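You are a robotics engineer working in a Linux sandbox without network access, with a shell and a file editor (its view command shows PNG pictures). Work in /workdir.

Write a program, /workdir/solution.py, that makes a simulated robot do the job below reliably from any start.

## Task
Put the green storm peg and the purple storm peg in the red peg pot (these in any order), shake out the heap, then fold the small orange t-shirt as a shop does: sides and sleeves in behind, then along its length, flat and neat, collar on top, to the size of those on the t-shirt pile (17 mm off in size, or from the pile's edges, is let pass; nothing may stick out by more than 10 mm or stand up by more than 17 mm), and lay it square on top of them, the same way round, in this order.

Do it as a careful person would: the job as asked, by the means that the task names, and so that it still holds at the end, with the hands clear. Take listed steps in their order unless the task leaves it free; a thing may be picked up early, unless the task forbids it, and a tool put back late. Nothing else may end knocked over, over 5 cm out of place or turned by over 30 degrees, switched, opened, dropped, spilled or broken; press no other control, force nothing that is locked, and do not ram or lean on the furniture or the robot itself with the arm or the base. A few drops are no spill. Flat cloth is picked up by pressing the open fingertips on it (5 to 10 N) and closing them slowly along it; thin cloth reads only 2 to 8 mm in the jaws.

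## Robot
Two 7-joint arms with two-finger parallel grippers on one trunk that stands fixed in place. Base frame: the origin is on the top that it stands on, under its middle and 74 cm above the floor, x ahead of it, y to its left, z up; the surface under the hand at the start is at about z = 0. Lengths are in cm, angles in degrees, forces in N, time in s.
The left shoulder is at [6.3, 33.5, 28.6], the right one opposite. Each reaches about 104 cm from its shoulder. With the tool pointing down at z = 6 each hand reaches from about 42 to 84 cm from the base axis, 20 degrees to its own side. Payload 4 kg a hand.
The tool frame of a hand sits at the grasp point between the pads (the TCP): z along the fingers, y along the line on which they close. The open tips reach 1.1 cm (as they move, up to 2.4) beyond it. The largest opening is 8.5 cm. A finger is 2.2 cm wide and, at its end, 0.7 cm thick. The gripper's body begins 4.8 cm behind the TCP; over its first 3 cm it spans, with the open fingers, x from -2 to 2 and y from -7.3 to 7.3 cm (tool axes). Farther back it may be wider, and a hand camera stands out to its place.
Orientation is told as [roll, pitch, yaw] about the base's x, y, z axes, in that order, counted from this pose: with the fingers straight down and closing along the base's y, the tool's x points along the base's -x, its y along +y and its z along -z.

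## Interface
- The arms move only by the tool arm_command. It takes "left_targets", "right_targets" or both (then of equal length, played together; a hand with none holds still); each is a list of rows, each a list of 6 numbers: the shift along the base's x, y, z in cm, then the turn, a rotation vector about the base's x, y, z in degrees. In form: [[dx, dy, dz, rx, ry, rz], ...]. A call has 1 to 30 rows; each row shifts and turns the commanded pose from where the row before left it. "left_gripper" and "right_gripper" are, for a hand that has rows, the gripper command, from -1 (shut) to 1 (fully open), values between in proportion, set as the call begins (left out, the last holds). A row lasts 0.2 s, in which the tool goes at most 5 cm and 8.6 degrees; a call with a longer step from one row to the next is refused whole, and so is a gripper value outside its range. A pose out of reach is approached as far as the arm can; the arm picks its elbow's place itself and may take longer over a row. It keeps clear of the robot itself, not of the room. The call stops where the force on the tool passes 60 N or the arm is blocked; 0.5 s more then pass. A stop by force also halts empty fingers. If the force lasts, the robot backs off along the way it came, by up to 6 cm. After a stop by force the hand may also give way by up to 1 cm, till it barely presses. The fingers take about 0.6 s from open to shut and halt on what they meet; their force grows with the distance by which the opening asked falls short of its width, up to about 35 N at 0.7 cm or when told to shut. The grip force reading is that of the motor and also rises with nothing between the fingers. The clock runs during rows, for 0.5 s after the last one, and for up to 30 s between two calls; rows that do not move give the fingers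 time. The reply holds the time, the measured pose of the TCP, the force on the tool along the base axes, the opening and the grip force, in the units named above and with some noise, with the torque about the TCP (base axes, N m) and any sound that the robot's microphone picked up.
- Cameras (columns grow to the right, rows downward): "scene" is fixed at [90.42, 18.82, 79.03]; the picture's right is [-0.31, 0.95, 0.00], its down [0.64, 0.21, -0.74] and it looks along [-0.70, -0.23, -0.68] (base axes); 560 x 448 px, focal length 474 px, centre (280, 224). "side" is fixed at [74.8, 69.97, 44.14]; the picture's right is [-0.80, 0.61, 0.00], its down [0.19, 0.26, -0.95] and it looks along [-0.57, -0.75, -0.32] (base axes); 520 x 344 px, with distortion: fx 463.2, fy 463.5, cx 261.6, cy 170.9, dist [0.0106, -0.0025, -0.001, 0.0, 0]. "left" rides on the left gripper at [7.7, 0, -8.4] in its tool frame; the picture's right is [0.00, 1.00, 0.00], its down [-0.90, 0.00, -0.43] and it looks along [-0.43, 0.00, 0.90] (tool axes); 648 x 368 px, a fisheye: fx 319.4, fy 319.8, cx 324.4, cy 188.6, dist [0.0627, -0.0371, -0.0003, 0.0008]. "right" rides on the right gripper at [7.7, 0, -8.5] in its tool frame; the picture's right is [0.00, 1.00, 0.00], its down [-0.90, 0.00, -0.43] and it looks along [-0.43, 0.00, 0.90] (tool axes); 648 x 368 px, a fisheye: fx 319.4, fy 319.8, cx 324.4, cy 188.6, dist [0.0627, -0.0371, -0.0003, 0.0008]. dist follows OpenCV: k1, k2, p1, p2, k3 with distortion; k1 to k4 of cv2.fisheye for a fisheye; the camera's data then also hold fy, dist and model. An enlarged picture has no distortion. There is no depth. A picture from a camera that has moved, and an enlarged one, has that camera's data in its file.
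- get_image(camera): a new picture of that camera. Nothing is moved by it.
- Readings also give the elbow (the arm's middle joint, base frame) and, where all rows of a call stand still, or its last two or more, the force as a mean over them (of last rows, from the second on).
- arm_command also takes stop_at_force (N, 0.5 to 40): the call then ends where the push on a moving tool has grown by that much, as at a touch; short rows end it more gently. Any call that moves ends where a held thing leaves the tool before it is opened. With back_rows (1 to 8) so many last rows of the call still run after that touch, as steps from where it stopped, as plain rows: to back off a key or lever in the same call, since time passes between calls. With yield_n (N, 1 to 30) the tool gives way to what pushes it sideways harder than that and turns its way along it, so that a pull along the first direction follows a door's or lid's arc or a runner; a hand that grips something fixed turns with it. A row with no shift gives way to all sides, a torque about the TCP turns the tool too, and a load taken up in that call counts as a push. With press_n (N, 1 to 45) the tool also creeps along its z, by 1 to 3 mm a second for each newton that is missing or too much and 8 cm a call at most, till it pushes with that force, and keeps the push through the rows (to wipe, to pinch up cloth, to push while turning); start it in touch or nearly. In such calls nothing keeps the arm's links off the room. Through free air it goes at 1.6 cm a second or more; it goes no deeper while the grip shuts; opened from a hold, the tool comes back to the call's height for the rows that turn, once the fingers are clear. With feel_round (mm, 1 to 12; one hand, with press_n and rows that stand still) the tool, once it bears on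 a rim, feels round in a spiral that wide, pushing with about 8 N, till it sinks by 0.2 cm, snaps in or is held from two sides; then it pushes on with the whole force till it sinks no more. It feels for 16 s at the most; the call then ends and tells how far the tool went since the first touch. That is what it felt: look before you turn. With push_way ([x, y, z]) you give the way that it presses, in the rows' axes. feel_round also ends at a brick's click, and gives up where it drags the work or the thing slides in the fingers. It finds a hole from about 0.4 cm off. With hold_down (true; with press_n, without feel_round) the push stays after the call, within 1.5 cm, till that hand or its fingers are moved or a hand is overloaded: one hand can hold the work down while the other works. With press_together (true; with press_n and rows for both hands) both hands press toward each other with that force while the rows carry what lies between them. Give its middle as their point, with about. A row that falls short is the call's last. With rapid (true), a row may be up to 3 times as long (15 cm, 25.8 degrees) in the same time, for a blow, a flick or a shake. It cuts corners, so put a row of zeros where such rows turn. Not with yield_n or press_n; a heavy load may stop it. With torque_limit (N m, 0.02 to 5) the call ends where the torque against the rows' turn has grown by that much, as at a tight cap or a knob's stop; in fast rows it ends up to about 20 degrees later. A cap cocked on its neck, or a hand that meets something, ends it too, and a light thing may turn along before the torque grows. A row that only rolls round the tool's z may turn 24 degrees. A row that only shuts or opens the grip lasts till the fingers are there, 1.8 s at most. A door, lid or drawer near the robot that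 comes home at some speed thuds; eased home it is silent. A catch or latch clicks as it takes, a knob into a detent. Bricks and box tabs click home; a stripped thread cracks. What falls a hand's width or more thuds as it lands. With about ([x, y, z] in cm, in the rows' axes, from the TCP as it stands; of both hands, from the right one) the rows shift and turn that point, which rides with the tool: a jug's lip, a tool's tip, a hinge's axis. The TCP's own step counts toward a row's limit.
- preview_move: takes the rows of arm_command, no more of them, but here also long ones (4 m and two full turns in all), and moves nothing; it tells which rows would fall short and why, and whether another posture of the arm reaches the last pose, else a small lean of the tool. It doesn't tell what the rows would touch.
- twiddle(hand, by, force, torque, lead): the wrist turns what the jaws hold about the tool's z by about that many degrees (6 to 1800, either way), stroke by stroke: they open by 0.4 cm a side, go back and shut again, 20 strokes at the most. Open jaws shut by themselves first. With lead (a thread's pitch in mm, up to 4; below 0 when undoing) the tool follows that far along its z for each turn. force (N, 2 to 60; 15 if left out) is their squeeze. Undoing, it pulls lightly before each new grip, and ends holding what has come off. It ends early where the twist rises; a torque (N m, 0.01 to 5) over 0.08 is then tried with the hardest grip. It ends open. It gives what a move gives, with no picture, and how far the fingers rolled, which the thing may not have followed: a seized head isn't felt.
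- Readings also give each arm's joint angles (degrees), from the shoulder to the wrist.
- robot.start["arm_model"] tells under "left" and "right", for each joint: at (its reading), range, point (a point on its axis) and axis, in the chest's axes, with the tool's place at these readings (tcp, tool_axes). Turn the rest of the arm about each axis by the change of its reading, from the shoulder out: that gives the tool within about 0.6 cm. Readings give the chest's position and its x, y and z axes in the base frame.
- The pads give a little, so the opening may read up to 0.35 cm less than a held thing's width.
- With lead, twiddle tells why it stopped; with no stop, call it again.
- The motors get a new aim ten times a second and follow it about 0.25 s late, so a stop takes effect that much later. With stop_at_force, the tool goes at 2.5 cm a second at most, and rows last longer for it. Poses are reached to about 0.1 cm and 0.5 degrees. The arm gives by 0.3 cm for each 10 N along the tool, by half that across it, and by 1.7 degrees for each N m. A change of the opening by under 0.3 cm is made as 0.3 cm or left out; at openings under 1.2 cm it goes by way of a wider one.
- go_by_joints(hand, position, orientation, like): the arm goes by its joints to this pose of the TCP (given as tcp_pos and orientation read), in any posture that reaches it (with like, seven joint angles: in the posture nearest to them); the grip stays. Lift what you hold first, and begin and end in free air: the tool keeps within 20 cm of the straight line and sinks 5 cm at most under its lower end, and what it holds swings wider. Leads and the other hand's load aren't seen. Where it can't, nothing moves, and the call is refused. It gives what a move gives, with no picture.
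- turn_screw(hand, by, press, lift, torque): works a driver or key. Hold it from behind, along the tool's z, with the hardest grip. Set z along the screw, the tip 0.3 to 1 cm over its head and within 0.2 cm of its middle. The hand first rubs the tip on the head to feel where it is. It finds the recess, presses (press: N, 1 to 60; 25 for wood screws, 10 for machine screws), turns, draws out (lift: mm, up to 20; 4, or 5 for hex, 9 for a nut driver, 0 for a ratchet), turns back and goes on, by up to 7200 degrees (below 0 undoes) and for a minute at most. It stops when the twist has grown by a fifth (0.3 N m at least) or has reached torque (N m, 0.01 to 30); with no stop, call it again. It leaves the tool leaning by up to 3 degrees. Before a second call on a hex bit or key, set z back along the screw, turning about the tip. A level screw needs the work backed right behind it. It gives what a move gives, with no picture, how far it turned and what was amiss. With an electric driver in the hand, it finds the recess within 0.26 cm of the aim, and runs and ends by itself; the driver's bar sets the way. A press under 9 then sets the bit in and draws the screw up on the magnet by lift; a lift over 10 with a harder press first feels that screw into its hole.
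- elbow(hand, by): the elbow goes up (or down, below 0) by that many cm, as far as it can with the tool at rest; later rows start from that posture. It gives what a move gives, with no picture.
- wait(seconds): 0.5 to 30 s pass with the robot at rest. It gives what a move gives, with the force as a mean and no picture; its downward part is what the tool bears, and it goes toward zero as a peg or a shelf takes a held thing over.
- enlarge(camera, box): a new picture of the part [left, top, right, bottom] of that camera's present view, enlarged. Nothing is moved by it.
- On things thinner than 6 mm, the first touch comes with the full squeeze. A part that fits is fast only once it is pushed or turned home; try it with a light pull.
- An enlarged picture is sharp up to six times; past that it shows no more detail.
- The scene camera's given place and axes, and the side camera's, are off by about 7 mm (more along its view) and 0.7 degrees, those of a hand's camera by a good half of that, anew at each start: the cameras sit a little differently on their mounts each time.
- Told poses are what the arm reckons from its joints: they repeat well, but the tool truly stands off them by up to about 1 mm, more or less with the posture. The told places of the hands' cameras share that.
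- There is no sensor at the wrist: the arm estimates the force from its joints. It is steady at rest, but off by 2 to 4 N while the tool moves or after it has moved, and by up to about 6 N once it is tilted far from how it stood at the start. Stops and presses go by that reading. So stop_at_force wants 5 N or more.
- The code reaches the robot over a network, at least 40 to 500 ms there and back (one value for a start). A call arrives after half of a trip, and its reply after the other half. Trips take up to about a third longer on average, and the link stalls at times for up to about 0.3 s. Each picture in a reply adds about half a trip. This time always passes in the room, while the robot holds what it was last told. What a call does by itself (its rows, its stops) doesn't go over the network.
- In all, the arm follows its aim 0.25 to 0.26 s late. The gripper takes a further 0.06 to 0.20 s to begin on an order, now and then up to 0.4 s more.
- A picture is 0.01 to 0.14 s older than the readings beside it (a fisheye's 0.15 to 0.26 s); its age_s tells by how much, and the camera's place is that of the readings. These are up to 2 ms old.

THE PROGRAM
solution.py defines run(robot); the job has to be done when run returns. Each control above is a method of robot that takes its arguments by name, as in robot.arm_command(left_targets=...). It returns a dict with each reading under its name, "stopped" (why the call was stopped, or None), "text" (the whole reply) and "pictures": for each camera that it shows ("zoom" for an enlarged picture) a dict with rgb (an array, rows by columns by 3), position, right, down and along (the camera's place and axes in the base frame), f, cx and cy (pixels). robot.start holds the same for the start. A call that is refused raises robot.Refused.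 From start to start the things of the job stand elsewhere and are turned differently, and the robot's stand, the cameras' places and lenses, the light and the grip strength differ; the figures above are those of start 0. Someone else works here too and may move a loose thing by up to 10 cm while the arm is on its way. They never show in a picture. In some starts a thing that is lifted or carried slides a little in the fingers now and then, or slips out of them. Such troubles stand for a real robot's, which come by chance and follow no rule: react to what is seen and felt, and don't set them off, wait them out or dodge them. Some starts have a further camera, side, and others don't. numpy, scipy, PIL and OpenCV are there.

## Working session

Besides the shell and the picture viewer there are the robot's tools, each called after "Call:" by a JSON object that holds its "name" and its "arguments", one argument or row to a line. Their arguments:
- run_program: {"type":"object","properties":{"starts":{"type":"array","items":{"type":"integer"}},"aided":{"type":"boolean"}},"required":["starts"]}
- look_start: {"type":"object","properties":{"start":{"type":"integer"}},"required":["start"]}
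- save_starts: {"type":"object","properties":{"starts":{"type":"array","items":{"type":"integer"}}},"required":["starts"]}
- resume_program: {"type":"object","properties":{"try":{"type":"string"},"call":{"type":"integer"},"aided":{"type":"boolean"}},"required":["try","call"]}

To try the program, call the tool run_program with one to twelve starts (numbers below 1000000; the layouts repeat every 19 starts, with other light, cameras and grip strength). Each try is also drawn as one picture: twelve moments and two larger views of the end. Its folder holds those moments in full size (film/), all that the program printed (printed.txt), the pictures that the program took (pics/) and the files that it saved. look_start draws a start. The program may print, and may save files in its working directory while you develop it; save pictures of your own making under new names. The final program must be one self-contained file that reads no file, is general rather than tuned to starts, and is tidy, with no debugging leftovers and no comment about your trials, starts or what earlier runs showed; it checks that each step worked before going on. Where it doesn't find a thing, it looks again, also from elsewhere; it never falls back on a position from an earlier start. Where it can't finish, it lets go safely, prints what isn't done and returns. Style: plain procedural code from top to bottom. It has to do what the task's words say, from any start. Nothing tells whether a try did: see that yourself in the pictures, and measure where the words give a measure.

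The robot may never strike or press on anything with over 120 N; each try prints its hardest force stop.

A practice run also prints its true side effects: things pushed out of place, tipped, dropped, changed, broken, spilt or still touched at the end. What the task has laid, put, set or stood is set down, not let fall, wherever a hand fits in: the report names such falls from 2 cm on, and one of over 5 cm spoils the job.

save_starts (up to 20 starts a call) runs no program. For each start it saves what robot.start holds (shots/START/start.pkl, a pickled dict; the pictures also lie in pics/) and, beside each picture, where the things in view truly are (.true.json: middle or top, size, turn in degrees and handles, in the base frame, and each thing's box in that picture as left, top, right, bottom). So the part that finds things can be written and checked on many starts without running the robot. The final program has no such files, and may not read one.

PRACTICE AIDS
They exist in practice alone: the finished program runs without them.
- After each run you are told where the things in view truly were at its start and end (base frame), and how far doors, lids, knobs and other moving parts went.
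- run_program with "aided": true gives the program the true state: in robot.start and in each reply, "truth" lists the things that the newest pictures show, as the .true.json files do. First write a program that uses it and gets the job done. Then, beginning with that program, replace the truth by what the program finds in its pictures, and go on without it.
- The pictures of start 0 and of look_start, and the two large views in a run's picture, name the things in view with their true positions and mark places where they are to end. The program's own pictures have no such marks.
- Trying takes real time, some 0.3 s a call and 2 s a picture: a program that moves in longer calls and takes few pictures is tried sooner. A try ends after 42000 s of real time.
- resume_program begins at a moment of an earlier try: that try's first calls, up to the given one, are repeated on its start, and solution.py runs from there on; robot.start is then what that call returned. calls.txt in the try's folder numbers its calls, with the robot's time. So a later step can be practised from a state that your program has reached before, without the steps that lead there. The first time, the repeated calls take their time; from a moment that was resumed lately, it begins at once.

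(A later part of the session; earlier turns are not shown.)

View /workdir/v/a.png

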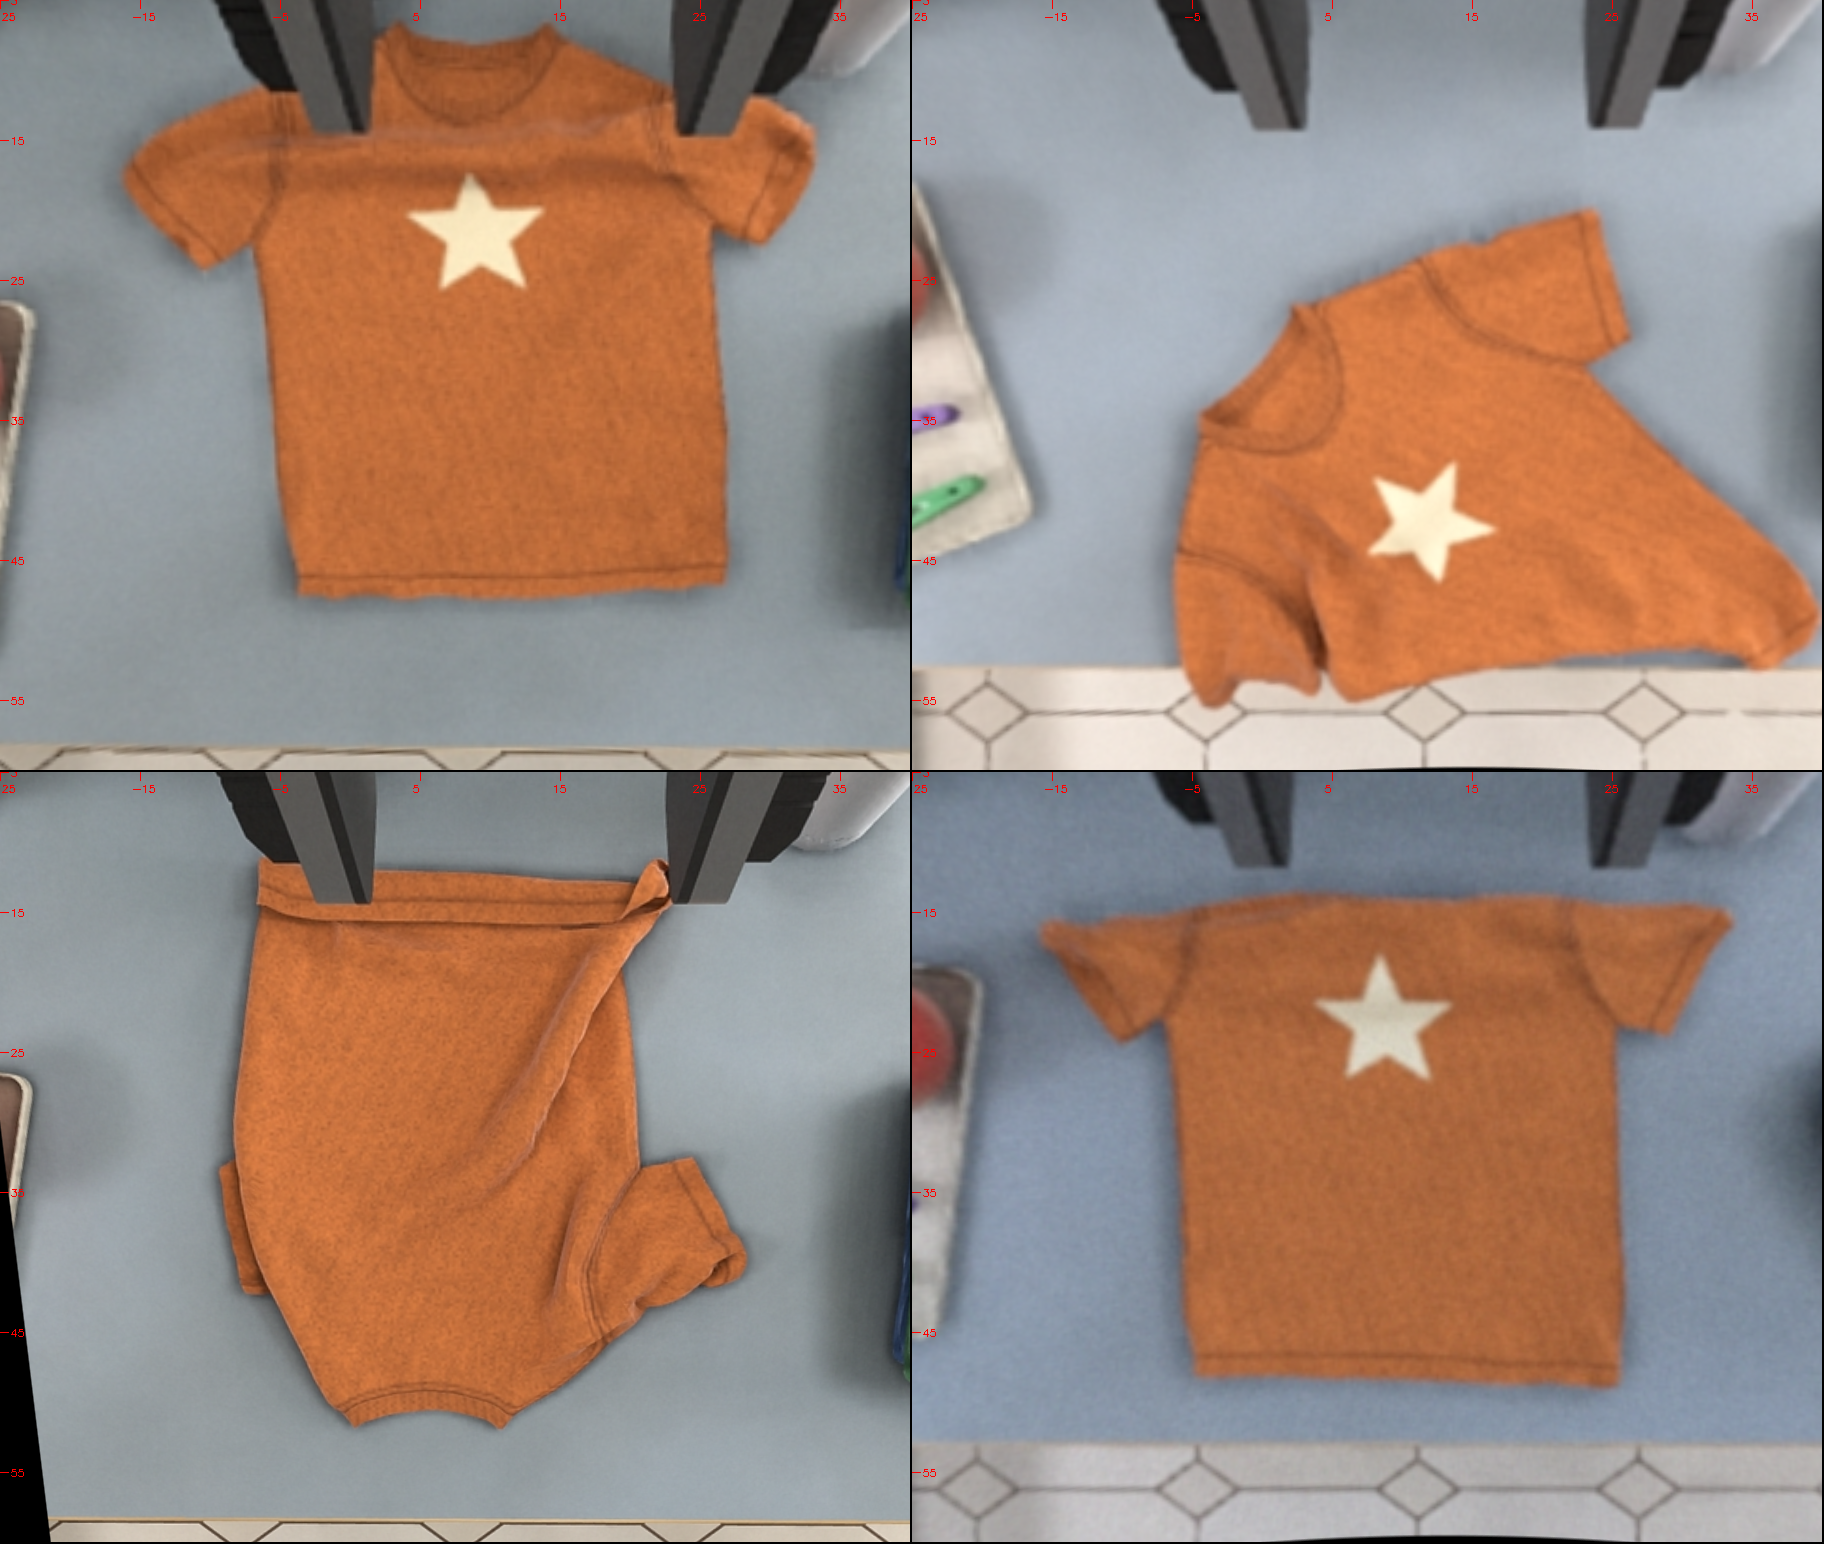

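```bash
cd /workdir; ls; ls dev runs; cat dev/base.py; cat dev/vis.py; cat dev/dbg.py
```

```text
__pycache__
dev
pics
runs
shots
solution.py
start0
v
dev:
_b.py
base.py
dbg.py
e1.py
e2.py
e3.py
fake.py
kin.py
lg.py
log.txt
mk.sh
mont.py
top0.py
util.py
views.py
vis.py

runs:
002_start0
003_start0
003_start13
003_start2
003_start5
004_start0
004_start1
004_start10
004_start11
004_start15
004_start18
004_start2
004_start3
004_start5
004_start6
004_start7
004_start9
005_start0
005_start1
005_start2
005_start3
005_start7
005_start9
import numpy as np
import cv2
from scipy import ndimage, optimize
from scipy.spatial.transform import Rotation

HANDS = ("left", "right")
SIDE = {"left": 1, "right": -1}
OTHER = {"left": "right", "right": "left"}
DOWN = np.diag([-1.0, 1.0, -1.0])
state = {}


def note(reply):
    state.update({k: v for k, v in reply.items() if k != "pictures"})
    return reply


def tool_axes(pose):
    """A pose is x, y, z, yaw and the lean of the fingers toward the base's x and y."""
    lean = Rotation.from_rotvec([pose[5], -pose[4], 0], degrees=True)
    return (lean * Rotation.from_euler("z", pose[3], degrees=True)).as_matrix() @ DOWN


def bearing(hand, point):
    return np.degrees(np.arctan2(point[1] - 33 * SIDE[hand], point[0] - 6))


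def wrap(angle, period=360):
    return (angle + period / 2) % period - period / 2


def pose_of(hand):
    R = Rotation.from_euler("xyz", state[hand + "_orientation"], degrees=True).as_matrix() @ DOWN
    z = R[:, 2]
    lean = z[:2] / (np.hypot(*z[:2]) + 1e-9) * np.degrees(np.arctan2(np.hypot(*z[:2]), -z[2]))
    flat = Rotation.from_rotvec([-lean[1], lean[0], 0], degrees=True).as_matrix() @ R @ DOWN
    p = state[hand + "_tcp_pos"]
    middle = 180 + bearing(hand, p)
    return np.r_[p, middle + wrap(np.degrees(np.arctan2(flat[1, 0], flat[0, 0])) - middle), lean]


def within_reach(hand, pose):
    """The pose, leaned toward or away from the shoulder as little as the arm needs to get there."""
    pose = np.array(pose, float)
    shoulder = np.array([6.0, 33.0 * SIDE[hand], 28.6])
    out = (pose[:2] - shoulder[:2]) / np.linalg.norm(pose[:2] - shoulder[:2])
    for extra in sorted(np.arange(-50, 71, 1.0), key=abs):
        leaned = pose + np.r_[0, 0, 0, 0, extra * out]
        along = tool_axes(leaned)[:, 2]
        wrist = pose[:3] - 31 * along - shoulder
        far, level = np.linalg.norm(wrist), np.hypot(*wrist[:2])
        if not 25.5 < far < 71.5 or level < 14:
            continue
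        rise = np.arctan2(wrist[2], level) - np.arccos((31.4 ** 2 + far ** 2 - 42.1 ** 2) / (62.8 * far))
        if np.r_[np.cos(rise) * wrist[:2] / level, np.sin(rise)] @ along > np.cos(np.radians(112)):
            return leaned
    return pose


def row_between(a, b):
    turn = Rotation.from_matrix(tool_axes(b) @ tool_axes(a).T).as_rotvec(degrees=True)
    return [float(v) for v in np.r_[b[:3] - a[:3], turn]]


def move(robot, ways, grips=None, step=4.8, turn=8.3, **options):
    """Take each hand through its poses, all hands in step."""
    ways = {h: np.array([pose_of(h)] + [within_reach(h, p) for p in w]) for h, w in ways.items()}
    legs = len(next(iter(ways.values()))) - 1
    steps = np.broadcast_to(step, legs)
    rows = {h: [] for h in ways}
    for i in range(legs):
        n = max(max(np.linalg.norm(w[i + 1, :3] - w[i, :3]) / steps[i], np.linalg.norm(w[i + 1, 3:] - w[i, 3:]) / turn)
                for w in ways.values())
        n = max(int(np.ceil(n)), 1)
        for h, w in ways.items():
            line = np.linspace(w[i], w[i + 1], n + 1)
            rows[h] += [row_between(a, b) for a, b in zip(line, line[1:])]
    for i in range(0, len(rows[h]), 30):
        call = {h + "_targets": r[i:i + 30] for h, r in rows.items()}
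        call.update({h + "_gripper": float(g) for h, g in (grips or {}).items()})
        reply = note(robot.arm_command(**call, **options))
        if reply["stopped"]:
            break
    return reply


def jaws(width):
    return float(np.clip(width / 4.25 - 1, -1, 1))


def grip(robot, grips, rows=1, **options):
    call = {h + "_targets": [[0.0] * 6] * rows for h in grips}
    call.update({h + "_gripper": float(g) for h, g in grips.items()})
    return note(robot.arm_command(**call, **options))


def go_home(robot, hand, pose):
    s = SIDE[hand]
    angles = Rotation.from_matrix(tool_axes(pose) @ DOWN).as_euler("xyz", degrees=True)
    return note(robot.go_by_joints(hand=hand, position=[float(v) for v in pose[:3]], orientation=[float(v) for v in angles],
                                   like=[20 * s, 10, -10 * s, 85, 0, 70, 0]))


def project(cam, points):
    d = np.asarray(points, float) - cam["position"]
    x, y, z = d @ cam["right"], d @ cam["down"], d @ cam["along"]
    if cam.get("model") == "fisheye":
        r = np.hypot(x, y) + 1e-9
        t = np.arctan2(r, z)
        k = cam["dist"]
        s = t * (1 + k[0] * t ** 2 + k[1] * t ** 4 + k[2] * t ** 6 + k[3] * t ** 8) / r
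        s = np.where(t < 1.3, s, 1e3)
        x, y = x * s, y * s
    else:
        z = np.maximum(z, 1e-3)
        x, y = x / z, y / z
        if "dist" in cam:
            k1, k2, p1, p2, k3 = cam["dist"]
            r2 = np.minimum(x * x + y * y, 2.0)
            s = 1 + k1 * r2 + k2 * r2 ** 2 + k3 * r2 ** 3
            x, y = x * s + 2 * p1 * x * y + p2 * (r2 + 2 * x * x), y * s + p1 * (r2 + 2 * y * y) + 2 * p2 * x * y
    return np.stack([cam["cx"] + cam["f"] * x, cam["cy"] + cam.get("fy", cam["f"]) * y], -1)


def rays(cam, pixels):
    pixels = np.asarray(pixels, float)
    x, y = (pixels[..., 0] - cam["cx"]) / cam["f"], (pixels[..., 1] - cam["cy"]) / cam.get("fy", cam["f"])
    z = np.ones_like(x)
    if cam.get("model") == "fisheye":
        r = np.hypot(x, y) + 1e-9
        t, k = r.copy(), cam["dist"]
        for _ in range(8):
            t = r / (1 + k[0] * t ** 2 + k[1] * t ** 4 + k[2] * t ** 6 + k[3] * t ** 8)
        x, y, z = x / r * np.sin(t), y / r * np.sin(t), np.cos(t)
    elif "dist" in cam:
        r2 = x * x + y * y
        s = 1 + cam["dist"][0] * r2 + cam["dist"][1] * r2 ** 2
        x, y = x / s, y / s
    d = x[..., None] * cam["right"] + y[..., None] * cam["down"] + z[..., None] * cam["along"]
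    return d / np.linalg.norm(d, axis=-1, keepdims=True)


def on_level(cam, pixels, z):
    d = rays(cam, pixels)
    return cam["position"] + d * ((z - cam["position"][2]) / d[..., 2])[..., None]

PX = 5
ORIGIN = np.array([0.0, -56.0])
GRID = np.stack(np.meshgrid(np.arange(72 * PX), np.arange(130 * PX), indexing="ij"), -1) / PX + ORIGIN


def picture(robot, camera):
    return robot.get_image(camera=camera)["pictures"][camera]


def top_view(cam, z):
    uv = project(cam, np.dstack([GRID, np.full(GRID.shape[:2], z)])).astype(np.float32)
    return cv2.remap(cam["rgb"], uv[..., 0], uv[..., 1], cv2.INTER_LINEAR)


def disc(radius):
    return cv2.getStructuringElement(cv2.MORPH_ELLIPSE, (2 * int(radius * PX) + 1,) * 2)


def largest(mask):
    count, labels, stats, _ = cv2.connectedComponentsWithStats(mask.astype(np.uint8))
    return labels == 1 + stats[1:, 4].argmax() if count > 1 else np.zeros(mask.shape, bool)


def cloth_mask(view):
    h, s, v = cv2.split(cv2.cvtColor(view, cv2.COLOR_RGB2HSV))
    orange = ((h >= 6) & (h <= 16) & (s > 110) & (v > 35)).astype(np.uint8)
    core = largest(cv2.morphologyEx(orange, cv2.MORPH_OPEN, disc(0.8)))
    return ndimage.binary_fill_holes(orange & cv2.dilate(core.astype(np.uint8), disc(1.0)))


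def outline(mask):
    contours, _ = cv2.findContours(mask.astype(np.uint8), cv2.RETR_EXTERNAL, cv2.CHAIN_APPROX_NONE)
    return max(contours, key=len)[:, 0, ::-1] / PX + ORIGIN


def unit(v):
    return v / (np.linalg.norm(v) + 1e-9)


def inward(mask, point, radius=4.0):
    near = GRID[mask & (np.linalg.norm(GRID - point, axis=-1) < radius)]
    return unit(near.mean(0) - point)

import time
T0 = time.time()
import builtins
def print(*a):
    with open('log.txt', 'a') as f: builtins.print(*a, file=f)
def shirt():
    for t in state.get("truth", []):
        if "orange" in t["name"]: return t
def show(r, tag=""):
    print("==", tag, "real", round(time.time() - T0), "t", r.get("time_s"), r["stopped"], [l for l in r["text"].split("\n") if "reach" in l or "sound" in l or "short" in l])
    for h in HANDS:
        print("  ", h[0], np.round(pose_of(h), 1).tolist(), "F", state[h + "_wrist_force"], "w", state[h + "_grip_width"], "q", np.round(state[h + "_joint angles"]).astype(int).tolist())
    t = shirt()
    if t: print("   own", t["own_corners"], "neck", t["neck"], "open", t["lies_open"], "top", t["top_z"])
    return r
```

```bash
cd /workdir; cat dev/e3.py; cat dev/mk.sh; cat dev/fake.py; cat dev/kin.py; cat dev/util.py dev/top0.py dev/mont.py dev/views.py dev/lg.py
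```

```text
def truth(name):
    return next(t for t in state["truth"] if name in t["name"])

def yaw_for(hand, point, camera_dir, either=True):
    middle = 180 + bearing(hand, point)
    yaw = np.degrees(np.arctan2(-camera_dir[1], -camera_dir[0]))
    return middle + wrap(yaw - middle, 180 if either else 360)

V = {}
def pinch(robot, spots):
    """spots: hand -> (tip, inward)"""
    goal = {}
    for h, (p, n) in spots.items():
        if V["scoop"]:
            q = p + 1.2 * n; cam = np.array([-n[1], n[0]])
        else:
            q = p + 2.0 * n; cam = n
        goal[h] = np.r_[q, 2.9, yaw_for(h, q, cam), 0, 0]
    w = V["w"]
    show(move(robot, {h: [g + [0, 0, 8, 0, 0, 0], g] for h, g in goal.items()}, {h: jaws(w) for h in goal}, step=[4.8, 3]), "down")
    show(grip(robot, {h: jaws(w) for h in goal}, 2, press_n=7), "press")
    show(grip(robot, {h: -1 for h in goal}, 2, press_n=7), "shut")

def hold_yaw(h):
    """yaw with the jaws' exit toward the other hand"""
    return None

def turned(h, n, want):
    """yaw after turning the gripped inward direction n to want"""
    y = pose_of(h)[3] + wrap(np.degrees(np.arctan2(want[1], want[0]) - np.arctan2(n[1], n[0])))
    return float(np.clip(y, 180 - 25 * SIDE[h] - 135, 180 - 25 * SIDE[h] + 135))

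def look(robot, yc):
    show(move(robot, {"left": [[30, yc + 4, 52, 180, 14, 0]], "right": [[38, -32, 45, 200, 0, 0]]}), "look")
    cam = picture(robot, "left")
    return cloth_mask(top_view(cam, 0.3))

def lift_and_lay(robot, span, hang, yc, ns, shake=True, way=1):
    yaws = {h: turned(h, ns[h], unit(np.array([V["dx"], -SIDE[h]]))) for h in HANDS}
    def at(x, z, lean=20, less=0):
        return {h: np.array([x, yc + SIDE[h] * (span - less) / 2, z, yaws[h], 0, -SIDE[h] * lean]) for h in HANDS}
    top = hang + 6
    end = max(14, 50 - hang) if way > 0 else 50
    rise = {h: pose_of(h) + [0, 0, 12, 0, 0, 0] for h in HANDS}
    show(move(robot, {h: [rise[h], at(44, top, less=2)[h]] for h in HANDS}), "lifted")
    if shake:
        a, b = at(46, top + 4, less=2), at(34, top, less=2)
        show(move(robot, {h: [a[h], b[h], a[h], b[h], b[h]] for h in HANDS}, step=14, rapid=True), "shaken")
    picture(robot, "scene")
    r = show(move(robot, {h: [at(max(23, end + way * (hang + 6)), top - (3 if way < 0 else 0))[h], at(end + way * hang / 2, hang / 2 + 2, 10)[h], at(end, 4.5, 0)[h]] for h in HANDS}, step=3.5), "laid")
    show(move(robot, {h: [pose_of(h), pose_of(h), pose_of(h), pose_of(h) + [2, 0, 12, 0, 0, 0]] for h in HANDS}, {h: jaws(4) for h in HANDS}), "released")

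def run(robot):
    note(robot.start)
    key = int(round(robot.start["pictures"]["scene"]["f"] * 10))
    V["scoop"] = key % 2 == 0
    V["w"] = 4.0 if V["scoop"] else 3.5
    V["dx"] = 0.0
    print("wall", time.time(), V)
    go_home(robot, "left", np.array([40, 35, 40, 150, 0, 0]))
    go_home(robot, "right", np.array([40, -25, 40, 210, 0, 0]))
    move(robot, {"left": [[32, 22, 50, 180, 14, 0]], "right": [[32, -15, 50, 180, 14, 0]]})
    picture(robot, "right")
    cam = note(robot.get_image(camera="left"))["pictures"]["left"]
    hh, ss, vv = cv2.split(cv2.cvtColor(top_view(cam, 4), cv2.COLOR_RGB2HSV))
    pile = GRID[largest((hh > 19) & (hh < 33) & (ss > 110))]
    pot = GRID[largest(((hh < 5) | (hh > 172)) & (ss > 110))]
    yc = (pile[:, 1].min() + pot[:, 1].max()) / 2 - 0.5
    print("yc", yc)
    move(robot, {"left": [[35, 45, 32, 110, 0, 10]], "right": [[32, -22, 32, 260, 0, -10]]})
    picture(robot, "left"); picture(robot, "right")
    move(robot, {"left": [[45, 35, 35, 220, 10, 0]], "right": [[45, -5, 35, 130, 0, 0]]})
    picture(robot, "left"); picture(robot, "right")
    mask = look(robot, yc)
    edge = outline(mask)
    tip = edge[np.linalg.norm(edge - GRID[mask].mean(0), axis=1).argmax()]
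    move(robot, {"left": [[38, 44, 38, 180, 0, 0]]})
    h = "right"
    ns = {h: inward(mask, tip)}
    pinch(robot, {h: (tip, ns[h])})
    for k in range(3):
        o, s = OTHER[h], SIDE[h]
        yaw = turned(h, ns[h], np.array([0, -s]))
        wait = [36, yc - s * 42, 38, 180, 0, 0]
        top = np.array([40, yc - s * 18, 60, yaw, 0, -s * 40])
        grips = {o: jaws(6)}
        r = show(move(robot, {h: [pose_of(h) + [0, 0, 0.5, 0, 0, 0], pose_of(h) + [0, 0, 1, 0, 0, 0], [40, yc, 50, yaw, 0, -s * 30], top],
                              o: [pose_of(o), pose_of(o), wait, wait]}, grips), "hung")
        if state[h + "_grip_width"] < 0.05:
            print("LOST"); return
        if k == 1:
            up = np.array([0, 0, 12, 0, 0, 0])
            show(move(robot, {h: [top - up, top, top - up, top, top]}, step=14, rapid=True), "shaken")
        show(move(robot, {h: [[40, yc + s * 23, 15, yaw, 0, -s * 35]], o: [[32, yc - s * 14, 38, 180, 14, 0]]}, step=4), "tail")
        mask = cloth_mask(top_view(picture(robot, o), 0.3))
        edge = outline(mask)
        far = np.linalg.norm(edge - pose_of(h)[:2], axis=1) * ((edge[:, 1] - pose_of(h)[1]) * s < 0)
        tip = edge[far.argmax()]
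        ns[o] = inward(mask, tip)
        length = far.max() + 15 - 5
        print("tip", tip, ns[o], "length", length)
        pinch(robot, {o: (tip, ns[o])})
        if k < 2:
            h = o
    yaws = {g: turned(g, ns[g], np.array([0, -SIDE[g]])) for g in HANDS}
    span = length - 8
    show(move(robot, {g: [[44, yc + SIDE[g] * span / 2, 36, yaws[g], 0, -SIDE[g] * 25]] for g in HANDS}), "spread")
    show(move(robot, {g: [pose_of(g) + [0, SIDE[g] * (56 - span) / 2, 0, 0, 0, 0]] for g in HANDS}, step=0.5, stop_at_force=6), "taut")
    span = pose_of("left")[1] - pose_of("right")[1]
    print("span", span)
    ns = {g: np.array([0, -SIDE[g]]) for g in HANDS}
    lift_and_lay(robot, span - 2, 27, yc, ns, way=-1)
    for pair in ((2, 3), (0, 1)):
        mask = look(robot, yc)
        own = np.array(shirt()["own_corners"])[list(pair), :2]
        own = own[np.argsort(-own[:, 1])]
        if np.linalg.norm(own[0] - own[1]) < 14:
            print("too close"); return
        ns = {g: inward(mask, p) for g, p in zip(HANDS, own)}
        move(robot, {g: [[p[0], p[1] + SIDE[g] * 4, 30, 180, 0, 0]] for g, p in zip(HANDS, own)})
        pinch(robot, {g: (p, ns[g]) for g, p in zip(HANDS, own)})
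        V["dx"] = 0.3 if pair[0] else 1.0
        lift_and_lay(robot, 44 if pair[0] else 27, 32 if pair[0] else 42, yc, ns, shake=False)
    look(robot, yc)
    robot.enlarge(camera="left", box=[170, 0, 480, 260])
    print("wall", time.time())
#!/bin/bash
cd /workdir/dev; cat "$@" > ../solution.py; python3 -m py_compile ../solution.py; date
"""kinematic stand-in for the robot: catches programming errors and unreachable poses before a slow run"""
from kin import *
import json, glob, sys
class Fake:
    class Refused(Exception): pass
    def __init__(s,i,pic=None):
        s.start=pickle.load(open(f'/workdir/shots/{i}/start.pkl','rb')); s.t=0; s.pic=pic
        T={}
        for j in (5,i):
          for f in glob.glob(f'/workdir/shots/{j}/pics/*.true.json'):
            for t in json.load(open(f))['things']: T[t['name']]=t
        s.truth=list(T.values()); s.start['truth']=s.truth
        s.q={h:np.array(s.start[h+'_joint angles']) for h in HANDS}; s.w={h:8.5 for h in HANDS}
    def reply(s,text=''):
        r={'stopped':None,'text':text,'truth':s.truth,'time_s':round(s.t,1),'pictures':{}}
        for h in HANDS:
            p,R=fk(h,s.q[h])
            r[h+'_tcp_pos']=list(p); r[h+'_orientation']=list(Rotation.from_matrix(R@DOWN).as_euler('xyz',degrees=True))
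            r[h+'_wrist_force']=[0,0,0]; r[h+'_grip_width']=s.w[h]; r[h+'_joint angles']=list(s.q[h]); r[h+'_grasp_force']=0
        return r
    def go_by_joints(s,hand,position,orientation,like):
        s.q[hand],e=ik(hand,np.array(position),Rotation.from_euler('xyz',orientation,degrees=True).as_matrix()@DOWN,like); s.t+=6
        return s.reply()
    def arm_command(s,**k):
        json.dumps(k); text=''; n=0
        for h in HANDS:
            rows=k.get(h+'_targets')
            if rows is None:
                assert h+'_gripper' not in k
                continue
            assert 1<=len(rows)<=30 and n in (0,len(rows)); n=len(rows)
            if h+'_gripper' in k: s.w[h]=max(.3,(k[h+'_gripper']+1)*4.25)
            p,R=fk(h,s.q[h]); m=3 if k.get('rapid') else 1; worst=0
            for r in rows:
                assert np.linalg.norm(r[:3])<=5*m and np.linalg.norm(r[3:])<=8.6*m, r
                p=p+r[:3]; R=Rotation.from_rotvec(r[3:],degrees=True).as_matrix()@R
                s.q[h],e=ik(h,p,R,s.q[h]); 
                if e>max(.3,worst): worst=e; text+=f'{h} short {e:.1f} at {np.round(p)} q {np.round(s.q[h])}\n'
        s.t+=n*.2+.9
        return s.reply(text)
    def get_image(s,camera):
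        s.t+=.6; r={'stopped':None,'text':'','truth':s.truth,'pictures':{camera:s.pic or s.start['pictures']['scene']}}
        return r
    def enlarge(s,camera,box): return {'pictures':{'zoom':s.pic}}
    def wait(s,seconds): s.t+=seconds; return s.reply()
if __name__=='__main__':
    from util import load
    sys.path.insert(0,'/workdir'); import solution
    solution.run(Fake(int(sys.argv[1]),load(sys.argv[2]) if len(sys.argv)>2 else None))
from base import *
import pickle
S0=pickle.load(open('/workdir/shots/0/start.pkl','rb'))
M=S0['arm_model']
def fk(h,q,full=False):
    m=M[h]; R=np.eye(3); t=np.array([0,0,28.57]); P=[];A=[]
    for a,p,d in zip(m['axis'],m['point'],np.radians(np.asarray(q)-m['at'])):
        a=np.array(a);p=np.array(p)
        P.append(R@p+t);A.append(R@a)
        r=Rotation.from_rotvec(a*d).as_matrix()
        t=t+R@(p-r@p);R=R@r
    out=R@m['tcp']+t, R@np.array(m['tool_axes']).T
    return (*out,np.array(P),np.array(A)) if full else out
def ik(h,p,R,q,iters=60):
    q=np.array(q,float); lo,hi=np.array(M[h]['range']).T
    for _ in range(iters):
        pp,RR,P,A=fk(h,q,True)
        e=np.r_[p-pp,30*Rotation.from_matrix(R@RR.T).as_rotvec()]
        if np.linalg.norm(e)<.02: break
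        J=np.vstack([np.cross(A,pp-P).T,30*A.T])
        free=np.ones(7,bool)
        for _ in range(3):
            Jf=J*free
            dq=np.degrees(Jf.T@np.linalg.solve(Jf@Jf.T+2*np.eye(6),e))
            bad=((q<=lo+1e-6)&(dq<0))|((q>=hi-1e-6)&(dq>0))
            if not bad.any(): break
            free&=~bad
        q=np.clip(q+dq*min(1,15/np.abs(dq).max()),lo,hi)
    return q,np.linalg.norm(e)
if __name__=='__main__':
    np.set_printoptions(precision=1,suppress=True,linewidth=200)
    print(fk('right',[50.5, 19.3, 14.5, 41.9, -5.9, 117.6, 140.5]))
    q0={'left':[0,20,0,90,0,70,90],'right':[0,20,0,90,0,70,90]}
    for h in HANDS:
        print(h,fk(h,q0[h]))
    # max height by tilt
    for h,s in (('right',-1),):
        for name,R in (('down',tool()),('roll30',tool(roll=30)),('roll60',tool(roll=60)),('roll90',tool(roll=90)),('pitch-30',tool(pitch=-30)),('pitch-60',tool(pitch=-60)),('pitch-90',tool(pitch=-90))):
            for z in (20,35,50,60,70,80):
                q=np.array(M[h]['at']); p0,R0=fk(h,q)
                w=Rotation.from_matrix(R@R0.T).as_rotvec()
                for k in np.linspace(0,1,15):
                    q,e=ik(h,p0+(np.array([36,0,z])-p0)*k,Rotation.from_rotvec(w*k).as_matrix()@R0,q)
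                print(name,z,q,round(e,1))
import json, glob, os, pickle
from base import *
def load(f):
    c=json.load(open(f[:-4]+'.json'))
    c={k:(np.array(v) if isinstance(v,list) else v) for k,v in c.items()}
    c['rgb']=cv2.imread(f)[:,:,::-1].copy()
    return c
from base import *
import pickle
def top(cam,z=0,x0=-30,x1=80,y0=-70,y1=90,s=4):
    X,Y=np.meshgrid(np.arange(x0,x1,1/s),np.arange(y0,y1,1/s),indexing='ij')
    uv=project(cam,np.stack([X,Y,X*0+z],-1)).astype('f4')
    im=cv2.remap(cam['rgb'],uv[...,0],uv[...,1],cv2.INTER_LINEAR)
    for x in range(x0,x1,10):
        cv2.line(im,(0,(x-x0)*s),(8,(x-x0)*s),(255,0,0)); cv2.putText(im,str(x),(10,(x-x0)*s+4),0,.35,(255,0,0))
    for y in range(y0,y1,10):
        cv2.line(im,((y-y0)*s,0),((y-y0)*s,8),(255,0,0)); cv2.putText(im,str(y),((y-y0)*s-8,20),0,.35,(255,0,0))
    return im
if __name__=='__main__':
    ims=[]
    for i in (0,2,5,6,15,18):
        s=pickle.load(open(f'../shots/{i}/start.pkl','rb'))
        ims.append(top(s['pictures']['scene']))
    cv2.imwrite('../v/a.png',np.vstack([np.hstack(ims[i:i+2]) for i in (0,2,4)])[:,:,::-1])
    for i in range(19):
        s=pickle.load(open(f'../shots/{i}/start.pkl','rb'))
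        print(i,s['pictures']['side']['position'],s['left_joint angles'],s['right_joint angles'], s['pictures']['left']['f'],s['pictures']['right']['f'])
import sys, cv2, numpy as np, os
def mont(files, out, cols=3, scale=1.0, labels=None):
    ims=[]
    for i,f in enumerate(files):
        im=cv2.imread(f) if isinstance(f,str) else f.copy()
        if scale!=1: im=cv2.resize(im,None,fx=scale,fy=scale,interpolation=cv2.INTER_AREA if scale<1 else cv2.INTER_CUBIC)
        t=labels[i] if labels else (os.path.basename(f)[:-4] if isinstance(f,str) else '')
        cv2.putText(im,t,(4,14),0,.45,(0,0,0),3); cv2.putText(im,t,(4,14),0,.45,(255,255,255),1)
        ims.append(im)
    rows=[]
    for i in range(0,len(ims),cols):
        r=ims[i:i+cols]; h=max(a.shape[0] for a in r)
        rows.append(np.hstack([np.pad(a,((0,h-a.shape[0]),(0,2),(0,0))) for a in r]))
    w=max(r.shape[1] for r in rows)
    cv2.imwrite(out,np.vstack([np.pad(r,((0,2),(0,w-r.shape[1]),(0,0))) for r in rows]))
if __name__=='__main__':
    mont(sys.argv[3:],'/workdir/v/a.png',int(sys.argv[1]),float(sys.argv[2]))
import sys, glob, os
from _b import *
from util import load
from mont import mont
def tv(f,z=0.3,crop=(4,64,-30,44)):
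    v=top_view(load(f),z)
    a=[int((crop[0]-ORIGIN[0])*PX),int((crop[1]-ORIGIN[0])*PX),int((crop[2]-ORIGIN[1])*PX),int((crop[3]-ORIGIN[1])*PX)]
    return v[a[0]:a[1],a[2]:a[3],::-1]
def hands(d): return sorted(f for f in glob.glob(d+'/pics/*.png') if f.endswith(('left.png','right.png')))
if __name__=='__main__':
    run,skip,cols,scale=sys.argv[1],int(sys.argv[2]),int(sys.argv[3]),float(sys.argv[4])
    ims=[];lab=[]
    for d in sorted(glob.glob(f'../runs/{run}*')):
        fs=hands(d)[skip:]
        for f in fs: ims.append(tv(f)); lab.append(d.split('_')[-1]+' '+os.path.basename(f)[:-4])
        while len(ims)%cols: ims.append(ims[0]*0); lab.append('')
    mont(ims,'../v/a.png',cols,scale,lab)
import sys,re
t=open(sys.argv[1]).read()
t=t.replace('\n   l ',' | L').replace('\n   r ',' R').replace('\n   own',' | own')
for l in t.split('\n')[int(sys.argv[2]):int(sys.argv[3])]:
    if 'o' not in (sys.argv[4:] or [''])[0]: l=l.split('| own')[0]
    if 'f' not in (sys.argv[4:] or [''])[0]: l=re.sub(r' F \[[^\]]*\]','',l)
    l=re.sub(r'(\d)\.0\b',r'\1',l).replace(', ',',').replace('None []','').replace('-0,','0,').replace('-0]','0]')
    print(l[:420])
```

```bash
cd /workdir/dev; python3 views.py 005 6 7 0.75; cat ../runs/005_start0/calls.txt | head -100; ls ../runs/005_start0/film ../runs/005_start0/pics
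```

```text
1 6.5 s go_by_joints
2 13.9 s go_by_joints
3 16.0 s arm_command
4 16.4 s get_image
5 17.1 s get_image
6 20.4 s arm_command
7 20.8 s get_image
8 21.5 s get_image
9 25.9 s arm_command
10 26.4 s get_image
11 27.1 s get_image
12 30.4 s arm_command
13 30.9 s get_image
14 34.5 s arm_command
15 38.9 s arm_command
16 40.3 s arm_command
17 42.0 s arm_command
18 48.4 s arm_command
19 52.6 s arm_command
20 53.1 s get_image
21 56.3 s arm_command
22 57.7 s arm_command
23 59.5 s arm_command
24 64.0 s arm_command
25 67.8 s arm_command
26 72.8 s arm_command
27 73.3 s get_image
28 77.0 s arm_command
29 78.3 s arm_command
30 80.2 s arm_command
31 84.5 s arm_command
32 88.7 s arm_command
33 89.4 s get_image
34 93.3 s arm_command
35 94.7 s arm_command
36 96.5 s arm_command
37 99.3 s arm_command
38 103.2 s arm_command
39 105.5 s arm_command
40 109.5 s arm_command
41 110.0 s get_image
42 115.4 s arm_command
43 118.7 s arm_command
44 121.8 s arm_command
45 122.2 s get_image
46 125.5 s arm_command
47 130.1 s arm_command
48 131.5 s arm_command
49 134.4 s arm_command
50 138.1 s arm_command
51 138.5 s get_image
52 143.8 s arm_command
53 146.4 s arm_command
54 151.6 s arm_command
55 152.1 s get_image
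56 155.6 s arm_command
57 159.1 s arm_command
58 160.4 s arm_command
59 162.4 s arm_command
60 167.2 s arm_command
61 167.7 s get_image
62 173.9 s arm_command
63 176.5 s arm_command
64 180.2 s arm_command
65 180.7 s get_image
66 181.4 s enlarge
../runs/005_start0/film:
00_0s.png
01_14s.png
02_34s.png
03_48s.png
04_64s.png
05_84s.png
06_99s.png
07_119s.png
08_134s.png
09_146s.png
10_168s.png
11_182s.png

../runs/005_start0/pics:
000_left.json
000_left.png
000_right.json
000_right.png
000_scene.json
000_scene.png
000_side.json
000_side.png
006_right.json
006_right.png
007_left.json
007_left.png
010_left.json
010_left.png
011_right.json
011_right.png
014_left.json
014_left.png
015_right.json
015_right.png
017_left.json
017_left.png
027_left.json
027_left.png
037_right.json
037_right.png
045_left.json
045_left.png
056_scene.json
056_scene.png
061_left.json
061_left.png
069_scene.json
069_scene.png
074_left.json
074_left.png
082_scene.json
082_scene.png
087_left.json
087_left.png
088_zoom.json
088_zoom.png
```

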